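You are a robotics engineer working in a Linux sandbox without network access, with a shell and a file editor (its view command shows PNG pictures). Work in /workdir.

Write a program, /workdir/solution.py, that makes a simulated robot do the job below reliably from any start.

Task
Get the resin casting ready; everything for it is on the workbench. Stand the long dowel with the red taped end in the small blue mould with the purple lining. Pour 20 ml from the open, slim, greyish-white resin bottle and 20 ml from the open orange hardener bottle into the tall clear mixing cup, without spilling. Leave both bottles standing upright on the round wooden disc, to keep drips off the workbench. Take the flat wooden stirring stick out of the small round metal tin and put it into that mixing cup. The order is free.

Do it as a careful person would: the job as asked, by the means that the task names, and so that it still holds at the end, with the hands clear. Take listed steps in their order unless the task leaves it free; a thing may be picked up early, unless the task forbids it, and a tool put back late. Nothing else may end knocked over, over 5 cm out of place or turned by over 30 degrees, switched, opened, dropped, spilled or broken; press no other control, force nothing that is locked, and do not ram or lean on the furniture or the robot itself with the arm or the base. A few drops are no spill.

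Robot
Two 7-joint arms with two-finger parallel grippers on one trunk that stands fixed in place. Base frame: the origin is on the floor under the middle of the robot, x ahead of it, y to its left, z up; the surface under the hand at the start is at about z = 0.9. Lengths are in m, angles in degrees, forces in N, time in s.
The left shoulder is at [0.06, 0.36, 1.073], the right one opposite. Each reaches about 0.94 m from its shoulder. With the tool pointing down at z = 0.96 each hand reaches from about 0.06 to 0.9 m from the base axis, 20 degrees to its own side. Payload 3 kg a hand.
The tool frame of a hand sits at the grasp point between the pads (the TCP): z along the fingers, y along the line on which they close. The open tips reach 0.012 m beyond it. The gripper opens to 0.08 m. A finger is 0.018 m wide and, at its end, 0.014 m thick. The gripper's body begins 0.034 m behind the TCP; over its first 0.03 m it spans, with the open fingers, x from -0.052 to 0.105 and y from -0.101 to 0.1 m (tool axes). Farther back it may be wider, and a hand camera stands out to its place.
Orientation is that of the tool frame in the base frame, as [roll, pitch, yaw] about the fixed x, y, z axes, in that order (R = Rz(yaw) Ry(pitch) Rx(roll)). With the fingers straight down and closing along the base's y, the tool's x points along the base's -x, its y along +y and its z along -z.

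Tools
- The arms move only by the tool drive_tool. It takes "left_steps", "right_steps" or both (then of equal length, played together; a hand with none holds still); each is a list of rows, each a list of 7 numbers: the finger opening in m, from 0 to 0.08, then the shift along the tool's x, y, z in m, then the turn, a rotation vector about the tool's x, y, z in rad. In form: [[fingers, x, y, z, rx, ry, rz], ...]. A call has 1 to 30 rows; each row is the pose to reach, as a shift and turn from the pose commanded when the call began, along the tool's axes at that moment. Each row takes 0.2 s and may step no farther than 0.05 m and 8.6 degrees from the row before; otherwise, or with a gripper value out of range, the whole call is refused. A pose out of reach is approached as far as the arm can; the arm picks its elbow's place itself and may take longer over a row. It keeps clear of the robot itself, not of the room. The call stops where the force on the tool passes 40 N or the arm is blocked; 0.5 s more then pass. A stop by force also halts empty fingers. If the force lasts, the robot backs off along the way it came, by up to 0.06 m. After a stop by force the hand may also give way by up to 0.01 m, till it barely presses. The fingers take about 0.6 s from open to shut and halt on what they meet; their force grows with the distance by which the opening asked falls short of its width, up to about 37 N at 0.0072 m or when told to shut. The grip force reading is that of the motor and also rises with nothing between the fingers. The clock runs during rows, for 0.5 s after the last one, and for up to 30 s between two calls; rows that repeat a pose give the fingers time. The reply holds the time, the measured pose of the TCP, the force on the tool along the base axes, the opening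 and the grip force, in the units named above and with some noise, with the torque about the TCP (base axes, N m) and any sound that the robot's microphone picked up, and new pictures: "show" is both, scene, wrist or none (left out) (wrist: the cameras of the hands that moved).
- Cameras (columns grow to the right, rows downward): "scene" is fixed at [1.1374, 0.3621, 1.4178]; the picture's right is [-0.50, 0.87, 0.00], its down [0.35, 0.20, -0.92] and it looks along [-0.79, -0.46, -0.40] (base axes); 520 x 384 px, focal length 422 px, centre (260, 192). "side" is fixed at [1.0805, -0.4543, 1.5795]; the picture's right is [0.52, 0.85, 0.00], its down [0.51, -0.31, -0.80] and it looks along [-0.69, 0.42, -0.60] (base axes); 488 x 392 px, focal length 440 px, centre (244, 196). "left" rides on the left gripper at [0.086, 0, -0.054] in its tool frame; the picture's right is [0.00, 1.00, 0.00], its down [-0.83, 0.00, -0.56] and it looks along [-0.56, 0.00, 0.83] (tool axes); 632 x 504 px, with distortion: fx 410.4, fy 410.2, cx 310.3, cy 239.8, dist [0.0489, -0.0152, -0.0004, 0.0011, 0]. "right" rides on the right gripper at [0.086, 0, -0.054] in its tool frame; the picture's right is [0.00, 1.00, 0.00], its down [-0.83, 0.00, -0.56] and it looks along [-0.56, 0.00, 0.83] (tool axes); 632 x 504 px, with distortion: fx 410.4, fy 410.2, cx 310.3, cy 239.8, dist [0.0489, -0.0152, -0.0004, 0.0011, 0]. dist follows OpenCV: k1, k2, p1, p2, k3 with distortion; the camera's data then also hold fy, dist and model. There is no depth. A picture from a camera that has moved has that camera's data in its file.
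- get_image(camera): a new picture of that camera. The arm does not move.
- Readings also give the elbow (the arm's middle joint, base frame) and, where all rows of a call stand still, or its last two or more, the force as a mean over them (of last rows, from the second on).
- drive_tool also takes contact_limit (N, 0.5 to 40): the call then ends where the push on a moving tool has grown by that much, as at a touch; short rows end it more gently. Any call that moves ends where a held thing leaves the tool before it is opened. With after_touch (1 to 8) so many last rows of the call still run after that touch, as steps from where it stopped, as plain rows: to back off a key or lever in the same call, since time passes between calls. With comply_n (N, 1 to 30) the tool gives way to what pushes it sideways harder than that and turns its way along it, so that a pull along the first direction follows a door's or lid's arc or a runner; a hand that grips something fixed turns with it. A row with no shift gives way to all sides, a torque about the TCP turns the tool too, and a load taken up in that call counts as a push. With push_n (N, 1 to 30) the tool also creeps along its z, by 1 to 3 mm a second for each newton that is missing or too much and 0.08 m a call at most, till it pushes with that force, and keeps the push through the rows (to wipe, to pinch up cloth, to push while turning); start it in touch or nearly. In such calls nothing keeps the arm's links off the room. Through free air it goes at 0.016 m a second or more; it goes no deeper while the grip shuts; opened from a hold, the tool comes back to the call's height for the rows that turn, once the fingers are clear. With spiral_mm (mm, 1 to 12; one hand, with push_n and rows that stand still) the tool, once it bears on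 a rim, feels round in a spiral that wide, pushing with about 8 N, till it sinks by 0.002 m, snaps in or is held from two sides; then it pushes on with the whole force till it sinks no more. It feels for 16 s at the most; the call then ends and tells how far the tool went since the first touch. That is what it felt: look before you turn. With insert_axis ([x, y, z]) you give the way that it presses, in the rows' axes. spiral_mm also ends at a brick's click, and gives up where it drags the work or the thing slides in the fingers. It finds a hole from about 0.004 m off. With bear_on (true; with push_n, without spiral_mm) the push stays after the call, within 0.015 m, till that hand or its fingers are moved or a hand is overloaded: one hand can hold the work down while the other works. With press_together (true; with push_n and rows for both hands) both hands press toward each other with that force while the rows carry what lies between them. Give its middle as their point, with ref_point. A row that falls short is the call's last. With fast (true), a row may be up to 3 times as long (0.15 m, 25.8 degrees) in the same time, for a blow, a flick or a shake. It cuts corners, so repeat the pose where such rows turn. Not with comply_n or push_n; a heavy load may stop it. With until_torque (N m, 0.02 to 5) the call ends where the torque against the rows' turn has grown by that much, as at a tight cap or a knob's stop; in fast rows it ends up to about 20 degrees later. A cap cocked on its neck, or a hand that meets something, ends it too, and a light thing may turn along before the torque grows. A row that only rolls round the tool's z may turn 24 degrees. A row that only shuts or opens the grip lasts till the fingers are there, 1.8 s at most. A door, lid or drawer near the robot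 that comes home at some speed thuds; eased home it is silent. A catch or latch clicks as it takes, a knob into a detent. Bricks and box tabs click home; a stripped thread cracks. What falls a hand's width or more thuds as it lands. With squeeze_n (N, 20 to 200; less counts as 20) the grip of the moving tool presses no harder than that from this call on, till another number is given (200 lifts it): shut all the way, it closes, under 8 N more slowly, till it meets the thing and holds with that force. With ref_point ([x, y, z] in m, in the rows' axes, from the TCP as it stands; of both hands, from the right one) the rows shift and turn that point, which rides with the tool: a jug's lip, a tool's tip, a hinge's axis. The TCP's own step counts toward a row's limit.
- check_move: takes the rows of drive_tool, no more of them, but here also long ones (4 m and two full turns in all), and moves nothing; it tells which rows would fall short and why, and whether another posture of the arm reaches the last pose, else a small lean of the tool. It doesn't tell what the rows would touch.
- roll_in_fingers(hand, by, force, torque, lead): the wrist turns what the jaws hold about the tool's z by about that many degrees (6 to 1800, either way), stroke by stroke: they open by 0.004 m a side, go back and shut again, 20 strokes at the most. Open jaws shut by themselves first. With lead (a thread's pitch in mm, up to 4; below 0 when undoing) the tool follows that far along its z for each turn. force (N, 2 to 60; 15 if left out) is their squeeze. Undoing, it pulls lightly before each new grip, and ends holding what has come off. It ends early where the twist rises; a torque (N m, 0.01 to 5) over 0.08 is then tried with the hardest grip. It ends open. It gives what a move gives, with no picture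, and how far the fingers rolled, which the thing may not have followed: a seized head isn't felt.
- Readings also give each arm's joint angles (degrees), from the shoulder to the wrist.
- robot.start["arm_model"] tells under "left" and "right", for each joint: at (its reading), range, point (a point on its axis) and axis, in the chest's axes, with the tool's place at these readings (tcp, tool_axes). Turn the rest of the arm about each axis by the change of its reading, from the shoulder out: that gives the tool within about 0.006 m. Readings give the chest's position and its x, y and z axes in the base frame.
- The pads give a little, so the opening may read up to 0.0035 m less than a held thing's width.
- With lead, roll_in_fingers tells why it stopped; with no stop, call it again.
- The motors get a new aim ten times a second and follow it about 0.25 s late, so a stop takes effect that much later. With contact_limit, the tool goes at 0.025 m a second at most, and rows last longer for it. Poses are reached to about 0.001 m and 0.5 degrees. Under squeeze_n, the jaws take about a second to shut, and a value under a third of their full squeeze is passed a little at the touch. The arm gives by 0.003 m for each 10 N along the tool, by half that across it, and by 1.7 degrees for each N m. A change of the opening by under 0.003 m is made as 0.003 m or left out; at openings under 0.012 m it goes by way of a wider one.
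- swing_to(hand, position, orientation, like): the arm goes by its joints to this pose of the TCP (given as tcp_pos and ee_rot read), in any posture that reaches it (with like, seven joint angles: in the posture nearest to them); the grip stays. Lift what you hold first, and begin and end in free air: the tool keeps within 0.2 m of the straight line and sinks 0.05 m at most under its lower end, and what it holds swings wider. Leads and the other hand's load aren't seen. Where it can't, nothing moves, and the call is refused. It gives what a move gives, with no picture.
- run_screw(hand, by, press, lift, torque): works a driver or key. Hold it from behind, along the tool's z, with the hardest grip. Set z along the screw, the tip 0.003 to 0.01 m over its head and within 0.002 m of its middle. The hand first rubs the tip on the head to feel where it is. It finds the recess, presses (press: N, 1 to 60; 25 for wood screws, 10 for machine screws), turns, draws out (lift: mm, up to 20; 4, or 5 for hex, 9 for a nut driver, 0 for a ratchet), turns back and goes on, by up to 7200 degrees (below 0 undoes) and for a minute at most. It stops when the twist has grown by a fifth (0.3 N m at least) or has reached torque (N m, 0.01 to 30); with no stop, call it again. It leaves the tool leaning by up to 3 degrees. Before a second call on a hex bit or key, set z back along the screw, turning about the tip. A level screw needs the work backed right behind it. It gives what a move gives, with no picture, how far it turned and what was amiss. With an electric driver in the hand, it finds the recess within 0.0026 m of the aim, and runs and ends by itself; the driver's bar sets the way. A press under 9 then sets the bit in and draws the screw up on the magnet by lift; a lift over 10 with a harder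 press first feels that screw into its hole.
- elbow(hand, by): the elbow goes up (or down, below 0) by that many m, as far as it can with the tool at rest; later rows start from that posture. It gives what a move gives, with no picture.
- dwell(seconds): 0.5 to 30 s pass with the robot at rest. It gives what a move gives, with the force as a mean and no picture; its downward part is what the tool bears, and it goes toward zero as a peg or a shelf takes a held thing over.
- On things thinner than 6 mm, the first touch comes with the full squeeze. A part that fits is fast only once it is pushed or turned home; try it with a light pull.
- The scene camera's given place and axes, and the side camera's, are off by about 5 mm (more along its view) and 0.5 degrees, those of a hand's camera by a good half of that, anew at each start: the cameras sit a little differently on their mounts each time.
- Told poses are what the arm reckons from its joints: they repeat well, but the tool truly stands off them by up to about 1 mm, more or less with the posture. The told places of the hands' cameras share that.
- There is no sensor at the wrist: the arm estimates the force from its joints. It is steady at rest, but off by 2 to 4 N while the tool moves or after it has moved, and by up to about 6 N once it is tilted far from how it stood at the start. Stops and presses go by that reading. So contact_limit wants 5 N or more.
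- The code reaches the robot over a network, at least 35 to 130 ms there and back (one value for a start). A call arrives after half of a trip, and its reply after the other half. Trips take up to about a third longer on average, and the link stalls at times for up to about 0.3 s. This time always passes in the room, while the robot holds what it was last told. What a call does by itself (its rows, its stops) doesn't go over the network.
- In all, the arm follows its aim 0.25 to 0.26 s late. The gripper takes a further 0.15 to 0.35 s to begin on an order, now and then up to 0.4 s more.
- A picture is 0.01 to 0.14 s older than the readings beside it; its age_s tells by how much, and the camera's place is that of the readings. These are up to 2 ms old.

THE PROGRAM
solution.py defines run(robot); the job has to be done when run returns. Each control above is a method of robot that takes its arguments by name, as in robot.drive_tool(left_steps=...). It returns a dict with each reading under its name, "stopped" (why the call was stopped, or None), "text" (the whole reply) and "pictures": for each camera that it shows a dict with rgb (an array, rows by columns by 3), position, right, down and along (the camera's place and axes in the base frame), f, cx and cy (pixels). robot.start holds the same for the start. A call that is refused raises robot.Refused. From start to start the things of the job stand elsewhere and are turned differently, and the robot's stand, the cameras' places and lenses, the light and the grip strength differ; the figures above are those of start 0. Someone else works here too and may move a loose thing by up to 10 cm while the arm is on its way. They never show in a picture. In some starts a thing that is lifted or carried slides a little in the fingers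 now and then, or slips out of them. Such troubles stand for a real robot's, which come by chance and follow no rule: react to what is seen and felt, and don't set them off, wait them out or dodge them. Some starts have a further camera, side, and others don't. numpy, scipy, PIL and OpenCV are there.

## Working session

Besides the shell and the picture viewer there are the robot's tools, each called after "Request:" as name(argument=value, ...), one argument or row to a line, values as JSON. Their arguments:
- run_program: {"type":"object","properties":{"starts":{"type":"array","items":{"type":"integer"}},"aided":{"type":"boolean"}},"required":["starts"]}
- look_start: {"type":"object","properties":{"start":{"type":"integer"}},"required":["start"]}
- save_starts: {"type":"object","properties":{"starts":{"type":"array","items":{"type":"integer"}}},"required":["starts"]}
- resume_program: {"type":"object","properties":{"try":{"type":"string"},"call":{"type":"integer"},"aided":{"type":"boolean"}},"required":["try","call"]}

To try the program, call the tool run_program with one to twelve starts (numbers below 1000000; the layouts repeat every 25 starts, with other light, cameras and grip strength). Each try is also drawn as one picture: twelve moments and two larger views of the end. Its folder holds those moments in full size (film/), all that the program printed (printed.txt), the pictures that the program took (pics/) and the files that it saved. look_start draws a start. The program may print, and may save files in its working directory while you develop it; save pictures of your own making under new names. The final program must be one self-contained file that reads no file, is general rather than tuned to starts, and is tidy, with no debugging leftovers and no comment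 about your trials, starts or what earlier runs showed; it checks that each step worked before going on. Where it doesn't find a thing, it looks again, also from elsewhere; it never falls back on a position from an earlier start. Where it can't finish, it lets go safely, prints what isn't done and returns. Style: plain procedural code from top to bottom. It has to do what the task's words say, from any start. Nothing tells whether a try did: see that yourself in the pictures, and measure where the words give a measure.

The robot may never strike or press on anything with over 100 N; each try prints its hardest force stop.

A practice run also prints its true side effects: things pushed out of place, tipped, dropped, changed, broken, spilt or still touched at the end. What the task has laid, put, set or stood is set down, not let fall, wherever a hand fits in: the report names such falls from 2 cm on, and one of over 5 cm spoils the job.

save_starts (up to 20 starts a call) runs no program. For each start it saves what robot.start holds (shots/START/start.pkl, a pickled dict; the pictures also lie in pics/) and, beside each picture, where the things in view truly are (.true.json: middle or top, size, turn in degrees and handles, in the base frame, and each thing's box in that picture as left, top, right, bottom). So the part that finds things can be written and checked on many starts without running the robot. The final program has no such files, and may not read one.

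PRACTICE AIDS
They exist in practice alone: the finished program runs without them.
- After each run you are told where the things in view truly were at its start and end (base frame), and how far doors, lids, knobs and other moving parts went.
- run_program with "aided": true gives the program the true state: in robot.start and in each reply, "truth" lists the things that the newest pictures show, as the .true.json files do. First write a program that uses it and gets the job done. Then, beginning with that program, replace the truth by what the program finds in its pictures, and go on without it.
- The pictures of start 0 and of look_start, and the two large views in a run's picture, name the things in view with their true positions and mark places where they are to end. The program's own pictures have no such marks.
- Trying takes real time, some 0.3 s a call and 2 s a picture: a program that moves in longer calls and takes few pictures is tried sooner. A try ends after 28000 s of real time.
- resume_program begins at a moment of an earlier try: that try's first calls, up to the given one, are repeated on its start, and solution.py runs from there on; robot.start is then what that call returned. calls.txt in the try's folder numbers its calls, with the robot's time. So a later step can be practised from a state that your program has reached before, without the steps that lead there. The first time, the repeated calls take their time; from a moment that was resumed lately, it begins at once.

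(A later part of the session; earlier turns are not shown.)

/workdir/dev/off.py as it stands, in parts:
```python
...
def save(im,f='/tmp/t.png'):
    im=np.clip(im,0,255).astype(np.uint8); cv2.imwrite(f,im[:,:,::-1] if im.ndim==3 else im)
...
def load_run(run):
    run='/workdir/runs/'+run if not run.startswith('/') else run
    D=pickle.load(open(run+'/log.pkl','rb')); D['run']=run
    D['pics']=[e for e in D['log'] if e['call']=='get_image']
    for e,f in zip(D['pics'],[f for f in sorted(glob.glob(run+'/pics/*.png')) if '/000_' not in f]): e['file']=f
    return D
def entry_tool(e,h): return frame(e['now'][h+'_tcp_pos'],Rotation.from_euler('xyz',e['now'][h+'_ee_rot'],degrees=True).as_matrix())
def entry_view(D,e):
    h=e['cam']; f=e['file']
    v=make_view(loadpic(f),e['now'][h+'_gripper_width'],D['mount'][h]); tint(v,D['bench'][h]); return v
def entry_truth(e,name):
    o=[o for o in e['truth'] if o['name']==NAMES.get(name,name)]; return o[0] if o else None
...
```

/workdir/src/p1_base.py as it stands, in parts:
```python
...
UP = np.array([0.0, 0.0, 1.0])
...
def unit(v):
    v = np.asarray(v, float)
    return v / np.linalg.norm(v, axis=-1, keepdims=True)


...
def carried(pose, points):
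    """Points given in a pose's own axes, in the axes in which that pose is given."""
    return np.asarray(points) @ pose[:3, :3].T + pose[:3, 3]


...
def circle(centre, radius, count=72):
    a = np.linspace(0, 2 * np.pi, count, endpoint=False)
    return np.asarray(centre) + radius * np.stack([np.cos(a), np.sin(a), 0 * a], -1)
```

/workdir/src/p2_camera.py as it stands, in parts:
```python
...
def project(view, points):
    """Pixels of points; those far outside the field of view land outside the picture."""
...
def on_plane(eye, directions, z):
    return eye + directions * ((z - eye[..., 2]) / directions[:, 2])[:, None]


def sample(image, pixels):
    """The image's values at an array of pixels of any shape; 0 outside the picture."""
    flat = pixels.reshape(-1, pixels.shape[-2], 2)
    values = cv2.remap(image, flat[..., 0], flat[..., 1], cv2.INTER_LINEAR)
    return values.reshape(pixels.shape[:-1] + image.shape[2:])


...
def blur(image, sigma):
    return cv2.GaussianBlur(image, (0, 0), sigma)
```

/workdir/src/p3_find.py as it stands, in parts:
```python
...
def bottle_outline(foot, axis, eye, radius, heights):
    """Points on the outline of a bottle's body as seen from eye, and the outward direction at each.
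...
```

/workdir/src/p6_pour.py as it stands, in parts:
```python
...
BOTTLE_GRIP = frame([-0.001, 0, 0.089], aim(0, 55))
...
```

View /tmp/t.png

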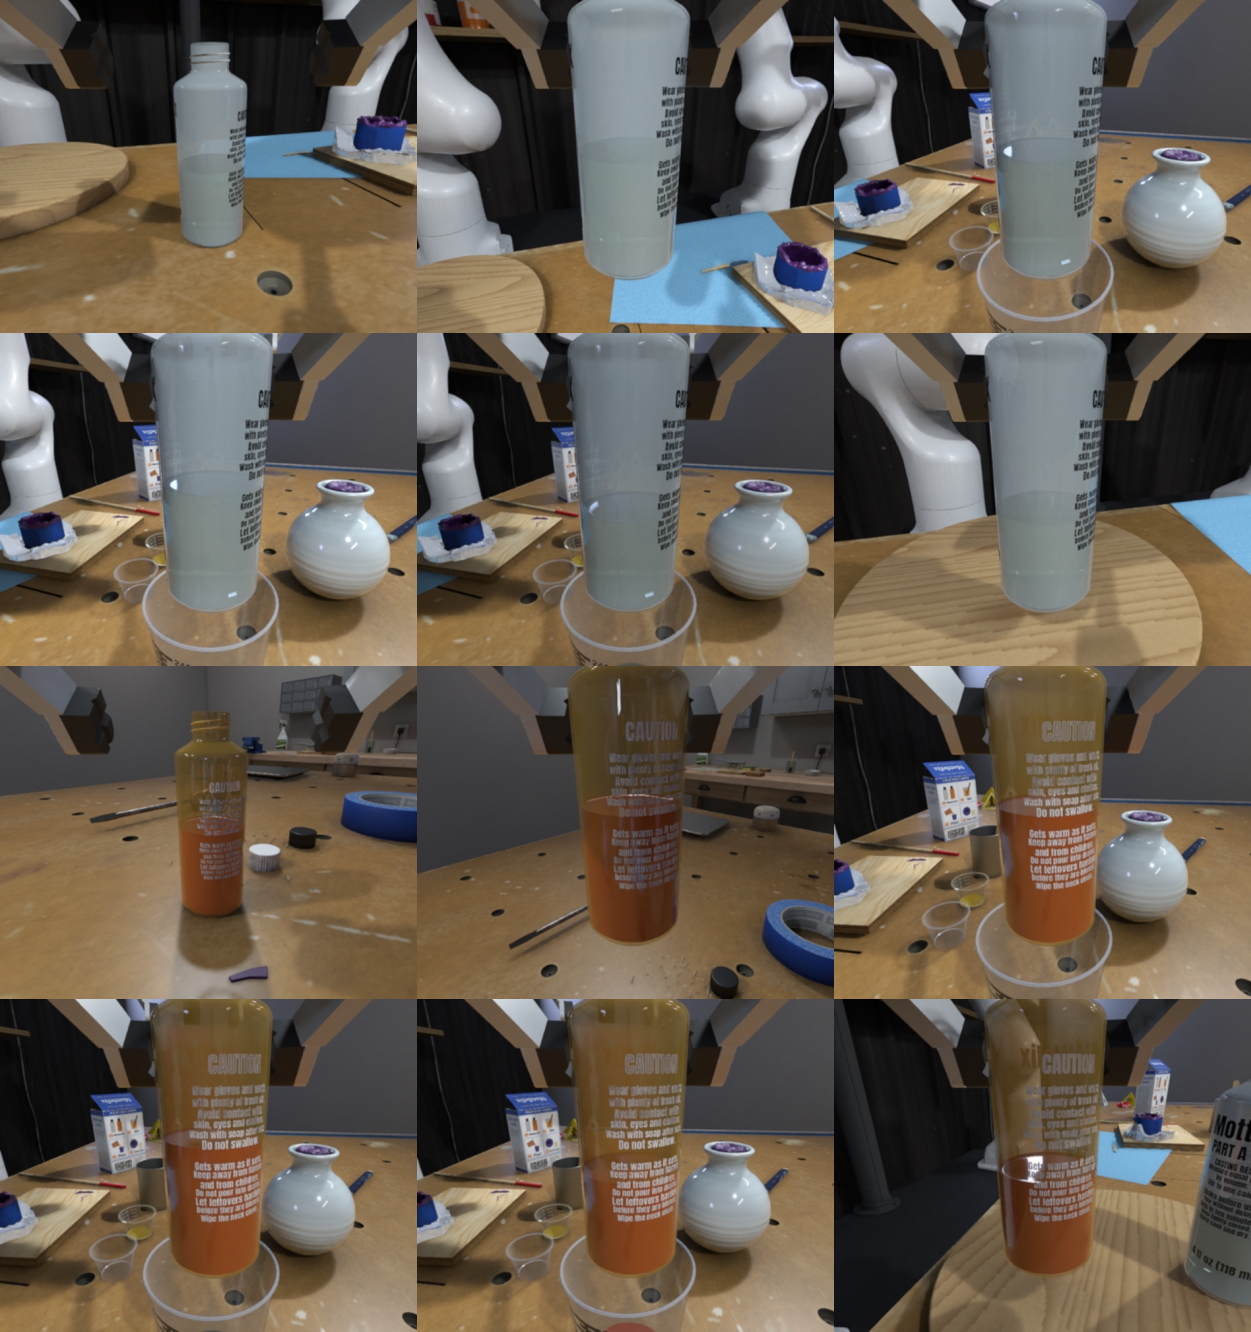

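```bash
cd /workdir && cat > /tmp/a.py <<'E'
exec(open('/workdir/dev/off.py').read())
rows=[[],[],[]]
for s in(1,7,8,13,14):
  D=load_run(f'009_start{s}')
  for tag in('level','level 90 1'):
    e=[e for e in D['pics'] if e['tag']=='resin '+tag and e['cam']=='right'][0]
    v=entry_view(D,e); cx=int(v['K'][0,2]); L=v['log'][60:480,cx-100:cx+100][::-1,::-1]
    def st(a,k): a=a-np.median(a[100:350,50:150]); return np.dstack([128+k*a]*3)
    r=lambda a: cv2.resize(np.clip(a,0,255).astype(np.uint8),None,fx=0.63,fy=0.8,interpolation=cv2.INTER_AREA)
    rows[0].append(r(st(L.mean(-1),500))); rows[1].append(r(st(blur(L[...,1]-L[...,2],1.5),1800))); rows[2].append(r(st(blur(L[...,1]-0.5*L[...,0]-0.5*L[...,2],1.5),3000)))
save(np.vstack([np.hstack(r) for r in rows]))
E
python3 /tmp/a.py
```

```text
(no output)
```

View /tmp/t.png

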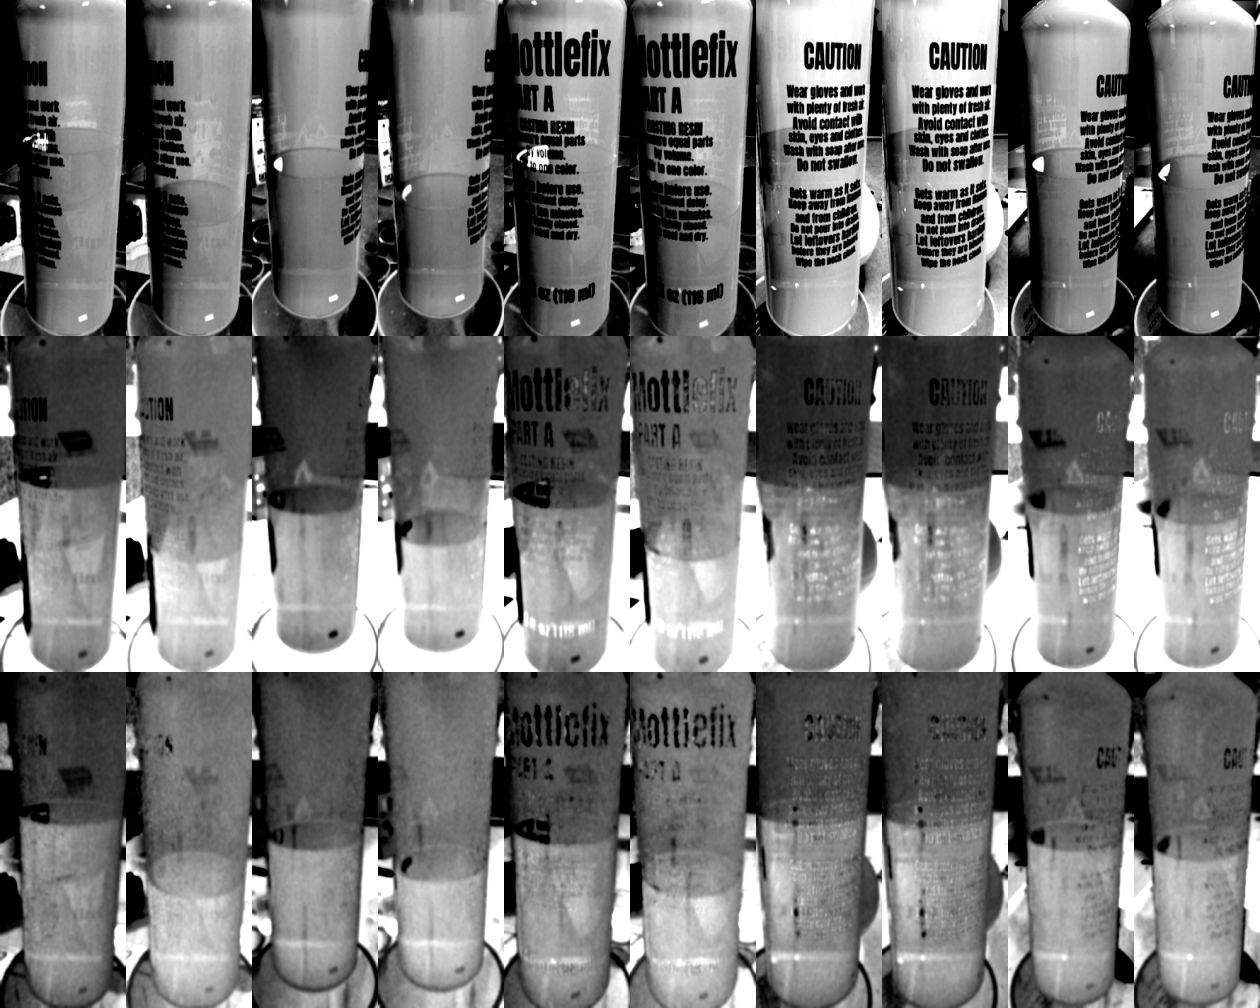

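```bash
cd /workdir && cat > /tmp/a.py <<'E'
exec(open('/workdir/dev/off.py').read())
for s in(0,1,7,8,13,14):
  D=load_run(f'009_start{s}')
  for name in('resin','hardener'):
    out=[];last=None
    for e in D['pics']:
        o=entry_truth(e,name)
        if o and e['tag'].startswith(name) and e['cam']=='right' and e['tag'].split()[1] not in('near','placed'):
            B=entry_tool(e,'right')@np.linalg.inv(BOTTLE_GRIP); c=carried(np.linalg.inv(B),o['centre'])-[0,0,0.0597]
            r=((c*1000).round().astype(int).tolist(),o['tilt'],round(e['now']['right_gripper_width']*1000,1))
            if last is None or np.abs(c-last).max()>0.0015: out.append(f"{e['tag'][len(name)+1:]}:{r}"); last=c
    print(s,name,' '.join(out))
D=load_run('009_start0'); print(D['log'][-1]['text'])
D=load_run('009_start13')
for e in D['log'][-34:]:
    if e['call']=='drive_tool': print(e['n'],e['tag'],e['now']['right_joint angles'],e['now']['right_ee_rot'])
E
python3 /tmp/a.py
```

```text
0 resin at:([0, 0, 0], 0, 80.0)
0 hardener 
1 resin at:([0, 1, 0], 0, 80.0)
1 hardener at:([1, 0, 1], 0, 80.0)
7 resin at:([0, 1, 0], 0, 79.9)
7 hardener at:([0, -1, 1], 0, 79.9) level 66 4:([0, 0, 1], 0, 42.2)
8 resin at:([-1, 0, 0], 0, 80.0) level 78 4:([-1, 0, -1], 0, 41.5)
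8 hardener at:([0, 2, 1], 0, 80.0) level:([0, 0, 0], 0, 42.3)
13 resin at:([1, 1, 0], 0, 80.0)
13 hardener at:([-1, -1, 0], 0, 80.0) level 82 4:([-1, 0, 0], 1, 42.2)
14 resin at:([0, -2, 0], 0, 80.0) lifted:([-1, 0, 0], 1, 41.8) level:([1, 0, -1], 0, 41.3)
14 hardener at:([0, 1, 1], 0, 80.0) level 66 4:([2, 0, 1], 0, 41.2)
clock: 61.2
left_tcp_pos: [0.3799, 0.5502, 1.3301]
left_ee_rot: [-180.0, 0.0, -179.9]
left_wrist_force: [-0.9, 1.2, 0.4]
left_ft_torque: [-0.11, -0.15, 0.0]
left_gripper_width: 0.08
left_finger_force: 0.1
left_joint angles: [-19.1, -29.1, -7.8, 108.8, -3.8, 100.1, -26.4]
left_elbow: [-0.0222, 0.344, 1.3888]
right_tcp_pos: [0.4373, -0.185, 1.0512]
right_ee_rot: [179.7, 34.8, -14.9]
right_wrist_force: [-2.5, 0.1, 0.4]
right_ft_torque: [0.1, -0.26, -0.1]
right_gripper_width: 0.0066
right_finger_force: 0.1
right_joint angles: [31.8, -3.2, -15.1, 124.0, 16.4, 89.7, -152.8]
right_elbow: [0.124, -0.3459, 1.3931]
right joints allow a turn about the tool's z of: [270.0, -50.0]
chest position: [-0.0001, 0.0001, 1.0729]
chest axes: [[1.0, 0.0, 0.0002], [0.0, 1.0, -0.0001], [-0.0002, 0.0001, 1.0]]
stopped in row 4 (right hand): the held thing left the tool; the commanded pose is now the measured one
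127 hardener level [-129.9, -33.3, 136.1, 82.0, 60.0, 68.7, -87.5] [179.8, 35.1, -100.2]
129 hardener cup [-111.5, -52.7, 117.5, 75.8, 20.6, 66.4, -71.0] [-161.9, -20.3, -97.3]
131 hardener cup tilted [-110.2, -56.7, 115.1, 73.6, 16.3, 68.4, -69.3] [-159.2, -28.1, -98.5]
132 hardener cup tilted [-128.8, -33.7, 134.6, 82.1, 60.7, 68.8, -87.9] [-179.7, 35.0, -99.9]
134 hardener level 66 4 [-110.6, -55.4, 116.3, 74.1, 16.0, 68.2, -69.2] [-159.9, -27.0, -98.2]
135 hardener level 66 4 [-109.4, -59.7, 113.9, 71.8, 11.7, 70.1, -67.4] [-156.3, -34.7, -100.1]
136 hardener level 66 4 [-130.7, -33.1, 137.2, 81.6, 59.1, 68.5, -87.1] [-180.0, 34.8, -100.0]
138 hardener level 73 4 [-109.9, -58.1, 114.8, 72.5, 13.2, 69.4, -67.9] [-157.7, -31.9, -99.4]
139 hardener level 73 4 [-109.2, -62.0, 112.9, 70.1, 9.3, 71.8, -67.1] [-154.7, -39.3, -101.1]
140 hardener level 73 4 [-130.4, -32.8, 137.0, 82.2, 59.4, 68.2, -87.7] [-179.8, 35.1, -99.7]
142 hardener level 78 4 [-109.4, -59.9, 113.9, 71.5, 11.0, 70.5, -67.5] [-156.2, -35.7, -100.0]
143 hardener level 78 4 [-109.6, -62.2, 113.0, 69.4, 9.2, 72.4, -66.7] [-154.5, -39.4, -101.5]
144 hardener level 78 4 [-130.1, -32.8, 136.9, 82.2, 59.1, 68.0, -87.5] [-179.6, 34.8, -99.7]
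147 hardener level 82 4 [-110.0, -58.7, 115.6, 71.7, 9.5, 70.1, -66.6] [-156.3, -35.2, -100.0]
148 hardener level 82 4 [-109.7, -61.1, 114.3, 69.9, 7.1, 71.8, -66.2] [-154.3, -39.8, -101.2]
150 hardener level 82 4 [-131.6, -32.4, 138.9, 81.9, 58.1, 67.7, -86.9] [180.0, 34.9, -100.0]
153 hardener level 82 12 [-109.2, -62.1, 112.8, 70.2, 9.2, 71.8, -67.2] [-154.7, -39.6, -101.0]
154 hardener level 82 12 [-109.2, -62.1, 112.8, 70.2, 9.2, 71.7, -67.2] [-154.7, -39.5, -100.9]
156 hardener stream [-130.7, -32.7, 137.6, 82.1, 58.8, 67.8, -87.0] [-179.8, 34.9, -100.1]
158 hardener level 86 4 [-109.0, -61.6, 113.1, 70.6, 8.9, 71.3, -66.9] [-154.4, -39.2, -101.0]
```

```bash
cd /workdir && cat > /tmp/a.py <<'E'
exec(open('/workdir/dev/off.py').read())
# rectified side view of the bottle: lateral tangent coordinate vs height, plus foot
ims=[]
for s,name,tag in((7,'hardener','level'),(8,'hardener','level 82 4'),(14,'hardener','level 90 1'),(7,'resin','level'),(14,'resin','lifted')):
    D=load_run(f'009_start{s}'); e=[e for e in D['pics'] if e['tag']==name+' '+tag and e['cam']=='right'][0]; v=entry_view(D,e)
    B=entry_tool(e,'right')@np.linalg.inv(BOTTLE_GRIP); eye=carried(np.linalg.inv(B),v['eye']); print(eye,v['K'][0,0])
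    r,h=np.meshgrid(np.arange(-0.025,0.025,0.0002),np.arange(0.112,-0.022,-0.0002)); d=np.hypot(*eye[:2])
    P=np.stack([-r*r/d,r*np.sqrt(1-(r/d)**2),h],-1)
    im=sample(v['rgb'],project(v,carried(B,P))); im=np.clip(im*1.5,0,255).astype(np.uint8)
    for x in(-0.021,-0.02,0.02,0.021): im[::8,int(round((x+0.025)/0.0002))]=(0,255,0)
    for z in np.arange(0,0.11,0.01): im[int(round((0.112-z)/0.0002)),:12]=(255,0,0)
    c=carried(np.linalg.inv(B),on_plane(v['eye'],carried(B,circle([0,0,0],0.02))-v['eye'],0)); 
    for p in circle([0,0,0],0.02,60):
        t=(0-eye[0])/(p[0]-eye[0]); q=eye+t*(p-eye)
        if p[0]<0: im[int((0.112-q[2])/0.0002)%len(im),int((q[1]+0.025)/0.0002)%250]=(255,255,0)
    ims.append(im)
save(cv2.resize(np.hstack(ims),None,fx=1,fy=1))
E
python3 /tmp/a.py
```

```text
[-0.1094  0.0011  0.0826] 410.4
[-0.1029  0.0003  0.0829] 410.4
[-0.1084  0.0021  0.0868] 410.4
[-0.1096  0.0006  0.0822] 410.4
[-0.1089  0.0028  0.087 ] 410.4
```

View /tmp/t.png

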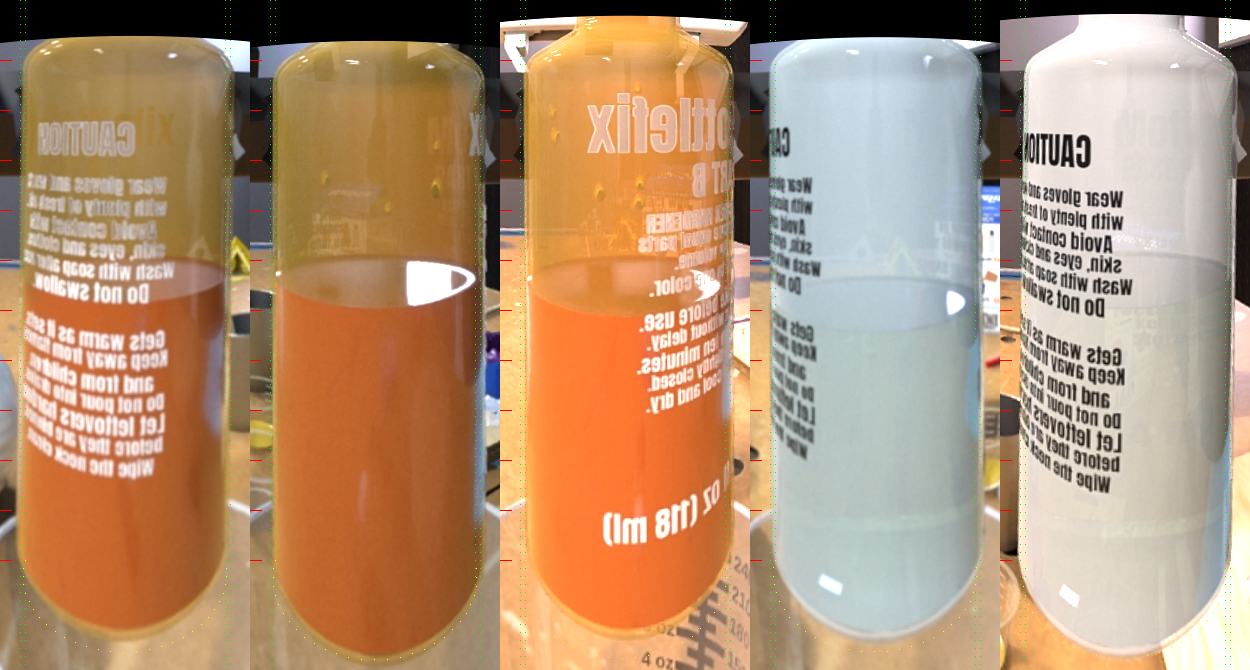

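```bash
cd /workdir && cat > /tmp/lv.py <<'E'
exec(open('/workdir/dev/off.py').read())
from scipy.optimize import minimize
def nudged(pose,x):
    """poses: shift x[:3] and turn x[3:5] (about x,y) about the grip point"""
    x=np.atleast_2d(x); axis=unit(np.c_[x[:,4],x[:,3],np.ones(len(x))])
    foot=x[:,:3]+BOTTLE_GRIP[2,3]*(UP-axis)
    return carried(pose,foot),axis@pose[:3,:3].T
def edge_score(view,image,feet,axes,width):
    points,out=bottle_outline(feet,axes,view['eye'],0.0208,np.linspace(0.006,0.092,16))
    out=out*width*np.linalg.norm(points-view['eye'],axis=-1,keepdims=True)/view['K'][0,0]
    step=np.linalg.norm(sample(image,project(view,points-out))-sample(image,project(view,points+out)),axis=-1)
    w=np.r_[np.ones(32),np.full(9,2.0)]
    return np.tanh(step/0.3)@w/w.sum()
def fit_held(view,pose):
    x=np.zeros(5)
    for width,spans,counts in ((5,(0.005,0.006,0.016,0,0.16),(3,9,21,1,7)),(2.5,(0.004,0.0015,0.003,0.02,0.05),(5,5,7,5,7))):
        image=blur(view['log'],0.5*width)
        tries=x+np.stack(np.meshgrid(*[np.linspace(-s,s,n) for s,n in zip(spans,counts)]),-1).reshape(-1,5)
        x=tries[np.argmax(edge_score(view,image,*nudged(pose,tries),width))]
    image=blur(view['log'],0.8); sc=np.array([0.001,0.0003,0.0005,0.005,0.015])
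    r=minimize(lambda d:-edge_score(view,image,*nudged(pose,x+d*sc),1.5)[0],np.zeros(5),method='Nelder-Mead',options=dict(initial_simplex=np.vstack([np.zeros(5),np.eye(5)]),xatol=0.02,fatol=1e-4))
    x=x+r.x*sc; f,a=nudged(pose,x)
    return x,-r.fun,f[0],a[0]
if __name__=='__main__':
  R={}
  for s in(1,7,8,13,14):
    D=load_run(f'009_start{s}')
    for name in('resin','hardener'):
      L=[]
      for e in D['pics']:
        if e['cam']=='right' and e['tag'].startswith(name) and e['tag'].split()[1] in('shut','lifted','level','over'):
            v=entry_view(D,e); B=entry_tool(e,'right')@np.linalg.inv(BOTTLE_GRIP); t=time.time(); x,sc,f,a=fit_held(v,B); L.append(np.r_[x[:3]*1000,np.degrees(x[3:]),sc]); R[s,name,e['tag']]=(f,a)
      L=np.array(L)
      if len(L)>3: print(s,name,'shut',L[0].round(1),'lift',L[1].round(1),'lev',L[2:-1].mean(0).round(1),'sd',L[2:-1].std(0).round(2),'disc',L[-1].round(1))
  print(time.time()-t); pickle.dump(R,open('/tmp/R.pkl','wb'))
E
python3 /tmp/lv.py; grep -h calib runs/009_start{1,7,8,13,14}/printed.txt
```

```text
1 resin shut [-1.9 -0.5  1.5 -0.4 -0.9  0.9] lift [-2.6 -0.6  2.3 -0.4 -0.5  0.9] lev [-1.3 -0.2  2.3 -0.2  0.1  0.9] sd [0.87 0.28 0.65 0.18 1.08 0.01] disc [ 0.1 -0.6  3.6 -0.2  2.1  0.9]
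7 resin shut [-2.3  0.5  3.9 -0.3  0.9  0.9] lift [-3.6  0.7  1.3 -0.2 -2.   0.9] lev [ 0.   0.2  2.7 -0.6  1.8  0.8] sd [1.8  0.52 0.78 0.25 1.84 0.01] disc [-2.1  0.5  3.3 -0.4  0.4  0.9]
7 hardener shut [-3.2  0.9 -0.4  1.1 -2.9  0.9] lift [-4.1  0.2 -1.3  0.  -4.9  0.8] lev [-0.2  0.5  1.8  0.5 -0.9  0.8] sd [1.84 0.48 3.01 0.52 2.68 0.01] disc [-2.2  0.5  2.   0.5 -2.8  0.9]
8 resin shut [-3.5  0.  -0.9 -0.6 -1.7  0.8] lift [-3.   0.4  2.  -0.3 -0.5  0.8] lev [-3.2  0.7  0.2  0.2 -0.4  0.9] sd [1.08 0.17 0.85 0.28 1.53 0.01] disc [-2.1 -0.1 13.2 -0.6 -1.6  0.8]
8 hardener shut [-0.3  1.   1.3  0.3  1.7  0.9] lift [-3.2  0.1 -2.2 -0.8 -3.3  0.9] lev [-1.3  0.3 -2.8  0.2 -2.6  0.8] sd [2.47 0.48 1.45 0.29 1.93 0.03] disc [-1.5  1.3  1.3  0.3  0.2  0.8]
13 resin shut [ 0.1 -0.   2.7 -0.1  1.7  1. ] lift [-1.8 -0.1  3.4 -0.3  0.6  1. ] lev [-1.5  0.4  1.7 -0.4 -0.4  0.8] sd [1.18 0.28 1.05 0.18 1.61 0.02] disc [-3.2  0.4  0.7 -0.1 -2.3  0.8]
13 hardener shut [-3.2  0.4  0.8  0.3 -0.4  0.9] lift [-3.4  0.6  1.8  0.2 -1.2  0.9] lev [-2.6  0.6 -0.1  0.3 -2.3  0.9] sd [0.51 0.13 0.59 0.13 0.75 0.01] disc [-3.6  0.7 -0.6 -0.  -3.8  0.9]
14 resin shut [-1.8  0.5  1.8  0.9  0.4  0.9] lift [1.2 0.5 1.9 0.6 3.4 0.9] lev [0.5 0.8 1.6 0.3 1.7 0.9] sd [0.48 0.17 0.98 0.15 0.72 0.01] disc [-0.   0.3  2.5 -0.3  0.7  0.9]
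14 hardener shut [-2.6  0.1 -7.8 -0.  -6.7  0.9] lift [-3.4  0.7 -3.2  0.  -6.4  0.9] lev [ 0.8  0.8  0.2 -0.4 -1.6  0.8] sd [1.23 0.23 1.79 0.2  1.49 0.01] disc [ 1.4  0.4  2.2 -0.3 -0.4  0.9]
0.21172595024108887
calib 843 489 0.00064 [-1.   1.4  5.4 -3.8 -0.9 -1.5]
calib 1192 748 0.0006 [ 1.6  0.8 -1.8  0.6 10.8 -0.2]
calib 924 559 0.00074 [ 2.5  1.1  0.4  2.7 -0.5  1.3]
calib 1368 940 0.00046 [ 1.1 -3.8 -6.1 -1.  -0.7  8.7]
calib 958 616 0.00055 [ 0.5 -2.7 -4.   4.3  0.   7. ]
calib 1044 532 0.00099 [ 0.  -1.1  0.2 -2.7 -2.4  1.5]
calib 824 564 0.00053 [-1.3 -0.4 -1.5 -2.8  5.8  0.4]
calib 1225 736 0.00076 [-2.4 -1.4  3.9  1.   1.1  0.5]
calib 782 415 0.00087 [-0.4 -0.9 -1.2 -0.6  5.6 -0.4]
calib 1748 1090 0.00056 [ 1.9  1.  -6.5 -1.3 -0.6 -0.7]
```

```bash
cd /workdir; ls; ls src dev runs; wc -l src/*
```

```text
crops.py
dev
lay.py
mont.py
pics
runs
shots
solution.py
src
start0
dev:
base.py
build.sh
cache_007_start3left.pkl
cache_007_start3right.pkl
cache_008_start1left.pkl
cache_008_start1right.pkl
cache_008_start4left.pkl
cache_008_start4right.pkl
cache_008_start5left.pkl
cache_008_start5right.pkl
cache_008_start6left.pkl
cache_008_start6right.pkl
e1.py
e2.py
e3.py
e4.py
e5.py
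hooks.py
off.py
tile.py
vis.py
x1.py

runs:
002_start0
003_start0
004_start0
005_start0
006_start0
007_start3
008_start1
008_start10
008_start11
008_start12
008_start13
008_start14
008_start2
008_start4
008_start5
008_start6
008_start8
008_start9
009_start0
009_start1
009_start13
009_start14
009_start7
009_start8

src:
p1_base.py
p2_camera.py
p3_find.py
p4_plan.py
p5_move.py
p6_pour.py
p7_rods.py
  111 src/p1_base.py
  135 src/p2_camera.py
  279 src/p3_find.py
  124 src/p4_plan.py
  161 src/p5_move.py
   54 src/p6_pour.py
   70 src/p7_rods.py
  934 total
```

```bash
cd /workdir; cat src/p1_base.py src/p2_camera.py
```

```text
"""Get the resin casting ready.

The hand cameras survey the workbench. The right arm pours from both bottles and stands them on the disc,
then the left arm puts the stirring stick into the mixing cup and stands the dowel in the mould.
Lengths are in m, angles in degrees and volumes in ml, unless a name or a comment says otherwise.
"""
from types import SimpleNamespace

import cv2
import numpy as np
from scipy import ndimage
from scipy.optimize import least_squares
from scipy.spatial import cKDTree
from scipy.spatial.transform import Rotation

BENCH = 0.9
WORK_AREA = (0.15, 0.95, -0.7, 0.7)
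HALVES = {'left': (0.15, 0.95, -0.1, 0.7), 'right': (0.15, 0.95, -0.7, 0.2)}
CELL = 0.005
HOVER, SURVEY_HEIGHT = 1.2, 1.28
CAMERA = np.array([0.086, 0.0, -0.054])
UP = np.array([0.0, 0.0, 1.0])

# Sizes of the things. An outline lists (radius, height) of a round thing from its foot to its top.
BOTTLE = np.array([(0.019, 0.0), (0.021, 0.003), (0.021, 0.096), (0.0115, 0.105), (0.0115, 0.1195)])
CUP_RADIUS, CUP_HEIGHT = 0.0375, 0.0945
DISC_RADIUS, DISC_HEIGHT = 0.11, 0.018
TIN_RADIUS, TIN_HEIGHT = 0.027, 0.068
MOULD_RADIUS, MOULD_TOP = 0.024, 0.05
DOWEL_LENGTH, DOWEL_RADIUS, TAPE_LENGTH = 0.24, 0.0035, 0.05
STICK_LENGTH, STICK_WIDTH = 0.114, 0.01

# The least score at which a thing counts as found.
SURE = {'cup': 0.6, 'disc': 0.45, 'tin': 0.35, 'mould': 0.25, 'resin': 0.6, 'hardener': 0.55}

# Where the left hand takes its survey pictures, as (x, y, azimuth, pitch); the right hand mirrors it.
SURVEY = [(0.42, 0.52, 0, 110), (0.42, 0.32, 0, 110), (0.40, 0.10, 0, 110), (0.52, 0.05, 70, 90),
          (0.58, 0.05, 0, 100), (0.62, 0.25, 0, 95), (0.60, 0.45, 0, 100), (0.50, 0.45, -90, 90)]


# ---------------------------------------------------------------- geometry

def unit(v):
    v = np.asarray(v, float)
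    return v / np.linalg.norm(v, axis=-1, keepdims=True)


def turn(axis, degrees):
    return cv2.Rodrigues(unit(axis) * np.radians(degrees))[0]


def rotvec(matrix):
    return Rotation.from_matrix(matrix).as_rotvec()


def heading(azimuth):
    return np.array([np.cos(np.radians(azimuth)), np.sin(np.radians(azimuth)), 0.0])


def bearing(v):
    return np.degrees(np.arctan2(v[1], v[0]))


def at_height(xy, z):
    return np.array([xy[0], xy[1], z])


def aim(azimuth, pitch):
    """Tool axes with the fingers along azimuth, pitch below the level; under 90 the camera is underneath."""
    return turn(UP, azimuth) @ turn([0, 1, 0], pitch - 90) @ np.diag([-1.0, 1.0, -1.0])


def frame(position, axes):
    """A pose as a 4 x 4 matrix."""
    pose = np.eye(4)
    pose[:3, :3], pose[:3, 3] = axes, position
    return pose


def shifted(pose, by):
    return frame(pose[:3, 3] + by, pose[:3, :3])


def raised(pose, z):
    return frame(at_height(pose[:3, 3], z), pose[:3, :3])


def carried(pose, points):
    """Points given in a pose's own axes, in the axes in which that pose is given."""
    return np.asarray(points) @ pose[:3, :3].T + pose[:3, 3]


def gap(a, b):
    """The distance and the angle between two poses."""
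    return np.linalg.norm(a[:3, 3] - b[:3, 3]), np.degrees(np.linalg.norm(rotvec(a[:3, :3].T @ b[:3, :3])))


def in_steps(path, length, angle):
    """The poses that lead from a path's first pose through the others, in steps of at most this length and angle."""
    poses = []
    for a, b in zip(path, path[1:]):
        count = max(1, int(np.ceil(max(np.divide(gap(a, b), (length, angle))) - 1e-6)))
        shift, spin = b[:3, 3] - a[:3, 3], rotvec(a[:3, :3].T @ b[:3, :3])
        poses += [frame(a[:3, 3] + k * shift, a[:3, :3] @ cv2.Rodrigues(k * spin)[0]) for k in np.arange(1, count + 1) / count]
    return poses


def circle(centre, radius, count=72):
    a = np.linspace(0, 2 * np.pi, count, endpoint=False)
    return np.asarray(centre) + radius * np.stack([np.cos(a), np.sin(a), 0 * a], -1)


# ---------------------------------------------------------------- pictures

def make_view(picture, opening, mount):
    """A hand camera's picture with its log colours and a mask that leaves out the fingers."""
    rows, cols = np.indices(picture['rgb'].shape[:2])
    f, cx, cy = picture['f'], picture['cx'], picture['cy']
    fingers = (rows > cy + 0.24 * f) & (np.abs(cols - cx) > f * (5 * opening - 0.08))
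    view = {'rgb': picture['rgb'], 'free': (~fingers).astype(np.float32),
            'log': np.log(cv2.GaussianBlur(picture['rgb'].astype(np.float32), (0, 0), 0.7) + 6),
            'K': np.array([[f, 0, cx], [0, picture.get('fy', f), cy], [0, 0, 1]]),
            'dist': np.array(picture.get('dist', np.zeros(5)), float),
            'told': (np.array(picture['position']), np.stack([picture[k] for k in ('right', 'down', 'along')], -1))}
    view['eye'], view['axes'] = mounted(view, mount)
    return view


def mounted(view, mount):
    """The camera's place and axes, with the shift and turn by which it sits off its told place."""
    eye, axes = view['told']
    return eye + axes @ mount[:3], axes @ cv2.Rodrigues(mount[3:])[0]


def project(view, points):
    """Pixels of points; those far outside the field of view land outside the picture."""
    p = (np.asarray(points) - view['eye']) @ view['axes']
    z = np.maximum(p[..., 2], 1e-4)
    x, y = np.clip(p[..., 0] / z, -1.3, 1.3), np.clip(p[..., 1] / z, -1.3, 1.3)
    k1, k2, p1, p2, k3 = view['dist']
    r = x * x + y * y
    g = 1 + r * (k1 + r * (k2 + r * k3))
    K = view['K']
    return np.stack([K[0, 2] + K[0, 0] * (x * g + 2 * p1 * x * y + p2 * (r + 2 * x * x)),
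                     K[1, 2] + K[1, 1] * (y * g + p1 * (r + 2 * y * y) + 2 * p2 * x * y)], -1).astype(np.float32)


def rays(view, pixels):
    """Directions, in the camera's axes, in which it sees these pixels."""
    xy = cv2.undistortPoints(np.asarray(pixels, float).reshape(-1, 1, 2), view['K'], view['dist'])[:, 0]
    return np.c_[xy, np.ones(len(xy))]


def on_plane(eye, directions, z):
    return eye + directions * ((z - eye[..., 2]) / directions[:, 2])[:, None]


def sample(image, pixels):
    """The image's values at an array of pixels of any shape; 0 outside the picture."""
    flat = pixels.reshape(-1, pixels.shape[-2], 2)
    values = cv2.remap(image, flat[..., 0], flat[..., 1], cv2.INTER_LINEAR)
    return values.reshape(pixels.shape[:-1] + image.shape[2:])


def level_grid(area, step, z):
    """Points of a level plane over area = (x from, x to, y from, y to); rows go along x."""
    x, y = np.meshgrid(np.arange(area[0], area[1], step), np.arange(area[2], area[3], step), indexing='ij')
    return np.stack([x, y, np.full_like(x, z)], -1).astype(np.float32)


def around(xy, reach):
    return xy[0] - reach, xy[0] + reach, xy[1] - reach, xy[1] + reach


def bench_marks(view):
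    """Stains and holes of the bench top: their places, descriptors and viewing rays."""
    grid = level_grid(WORK_AREA, 0.001, BENCH)
    pixels = project(view, grid)
    seen = cv2.erode((sample(view['free'], pixels) > 0.99).astype(np.uint8), np.ones((21, 21)))
    grey = view['log'].mean(-1)
    detail = sample(grey - cv2.GaussianBlur(grey, (0, 0), 12), pixels)
    points, descriptors = cv2.SIFT_create(600, contrastThreshold=0.03).detectAndCompute(
        np.clip(128 + 300 * detail, 0, 255).astype(np.uint8), seen)
    if len(points) < 2:
        return None
    places = np.array([(WORK_AREA[0] + 0.001 * k.pt[1], WORK_AREA[2] + 0.001 * k.pt[0], BENCH) for k in points])
    return places, descriptors, rays(view, project(view, places))


def calibrate(views):
    """Find how a hand camera sits on its mount, so that all its views agree about the bench top."""
    marks = [bench_marks(view) for view in views]
    pairs = []
    for i, a in enumerate(marks):
        for j, b in enumerate(marks[:i]):
            if a is not None and b is not None:
                near = np.linalg.norm(a[0][:, None] - b[0][None], axis=-1) < 0.025
                pairs += [(i, j, a[2][m[0].queryIdx], b[2][m[0].trainIdx])
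                          for m in cv2.BFMatcher().knnMatch(a[1], b[1], 1, mask=near.astype(np.uint8))
                          if m and m[0].distance < 200]
    if len(pairs) < 60:
        return np.zeros(6)
    first, second, rays_first, rays_second = (np.array(column) for column in zip(*pairs))
    spread = np.repeat([0.003, 0.005], 3)

    def misfit(x):
        eyes, axes = (np.array(column) for column in zip(*[mounted(view, x) for view in views]))
        a = on_plane(eyes[first], np.einsum('nij,nj->ni', axes[first], rays_first), BENCH)
        b = on_plane(eyes[second], np.einsum('nij,nj->ni', axes[second], rays_second), BENCH)
        return np.r_[(a - b)[:, :2].ravel(), 0.0005 * x / spread]

    x = np.zeros(6)
    for scale in (0.003, 0.0007):
        x = least_squares(misfit, x, loss='cauchy', f_scale=scale, x_scale=spread).x
    #DEV
    r = np.linalg.norm(misfit(x)[:-6].reshape(-1, 2), axis=1); print('calib', len(r), (r < 0.001).sum(), np.median(r).round(5), (x * 1000).round(1))
    #END
    return x


def bench_colour(views):
    """The bench top's median log colour in these views of one camera."""
    grid = level_grid((0.28, 0.9, -0.5, 0.5), 0.01, BENCH)
    values = []
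    for view in views:
        pixels = project(view, grid)
        values.append(sample(view['log'], pixels)[sample(view['free'], pixels) > 0.99])
    return np.median(np.vstack(values), 0)


def tint(view, bench):
    """Add brightness, red over green and green over blue, all reckoned from the bench top's."""
    colour = view['log'] - bench
    view['light'] = colour.mean(-1)
    view['red'] = colour[..., 0] - colour[..., 1]
    view['yellow'] = colour[..., 1] - colour[..., 2]


def above(value, low, high):
    """Rises from 0 at low to 1 at high."""
    return np.clip((value - low) / (high - low), 0, 1)


def blur(image, sigma):
    return cv2.GaussianBlur(image, (0, 0), sigma)
```

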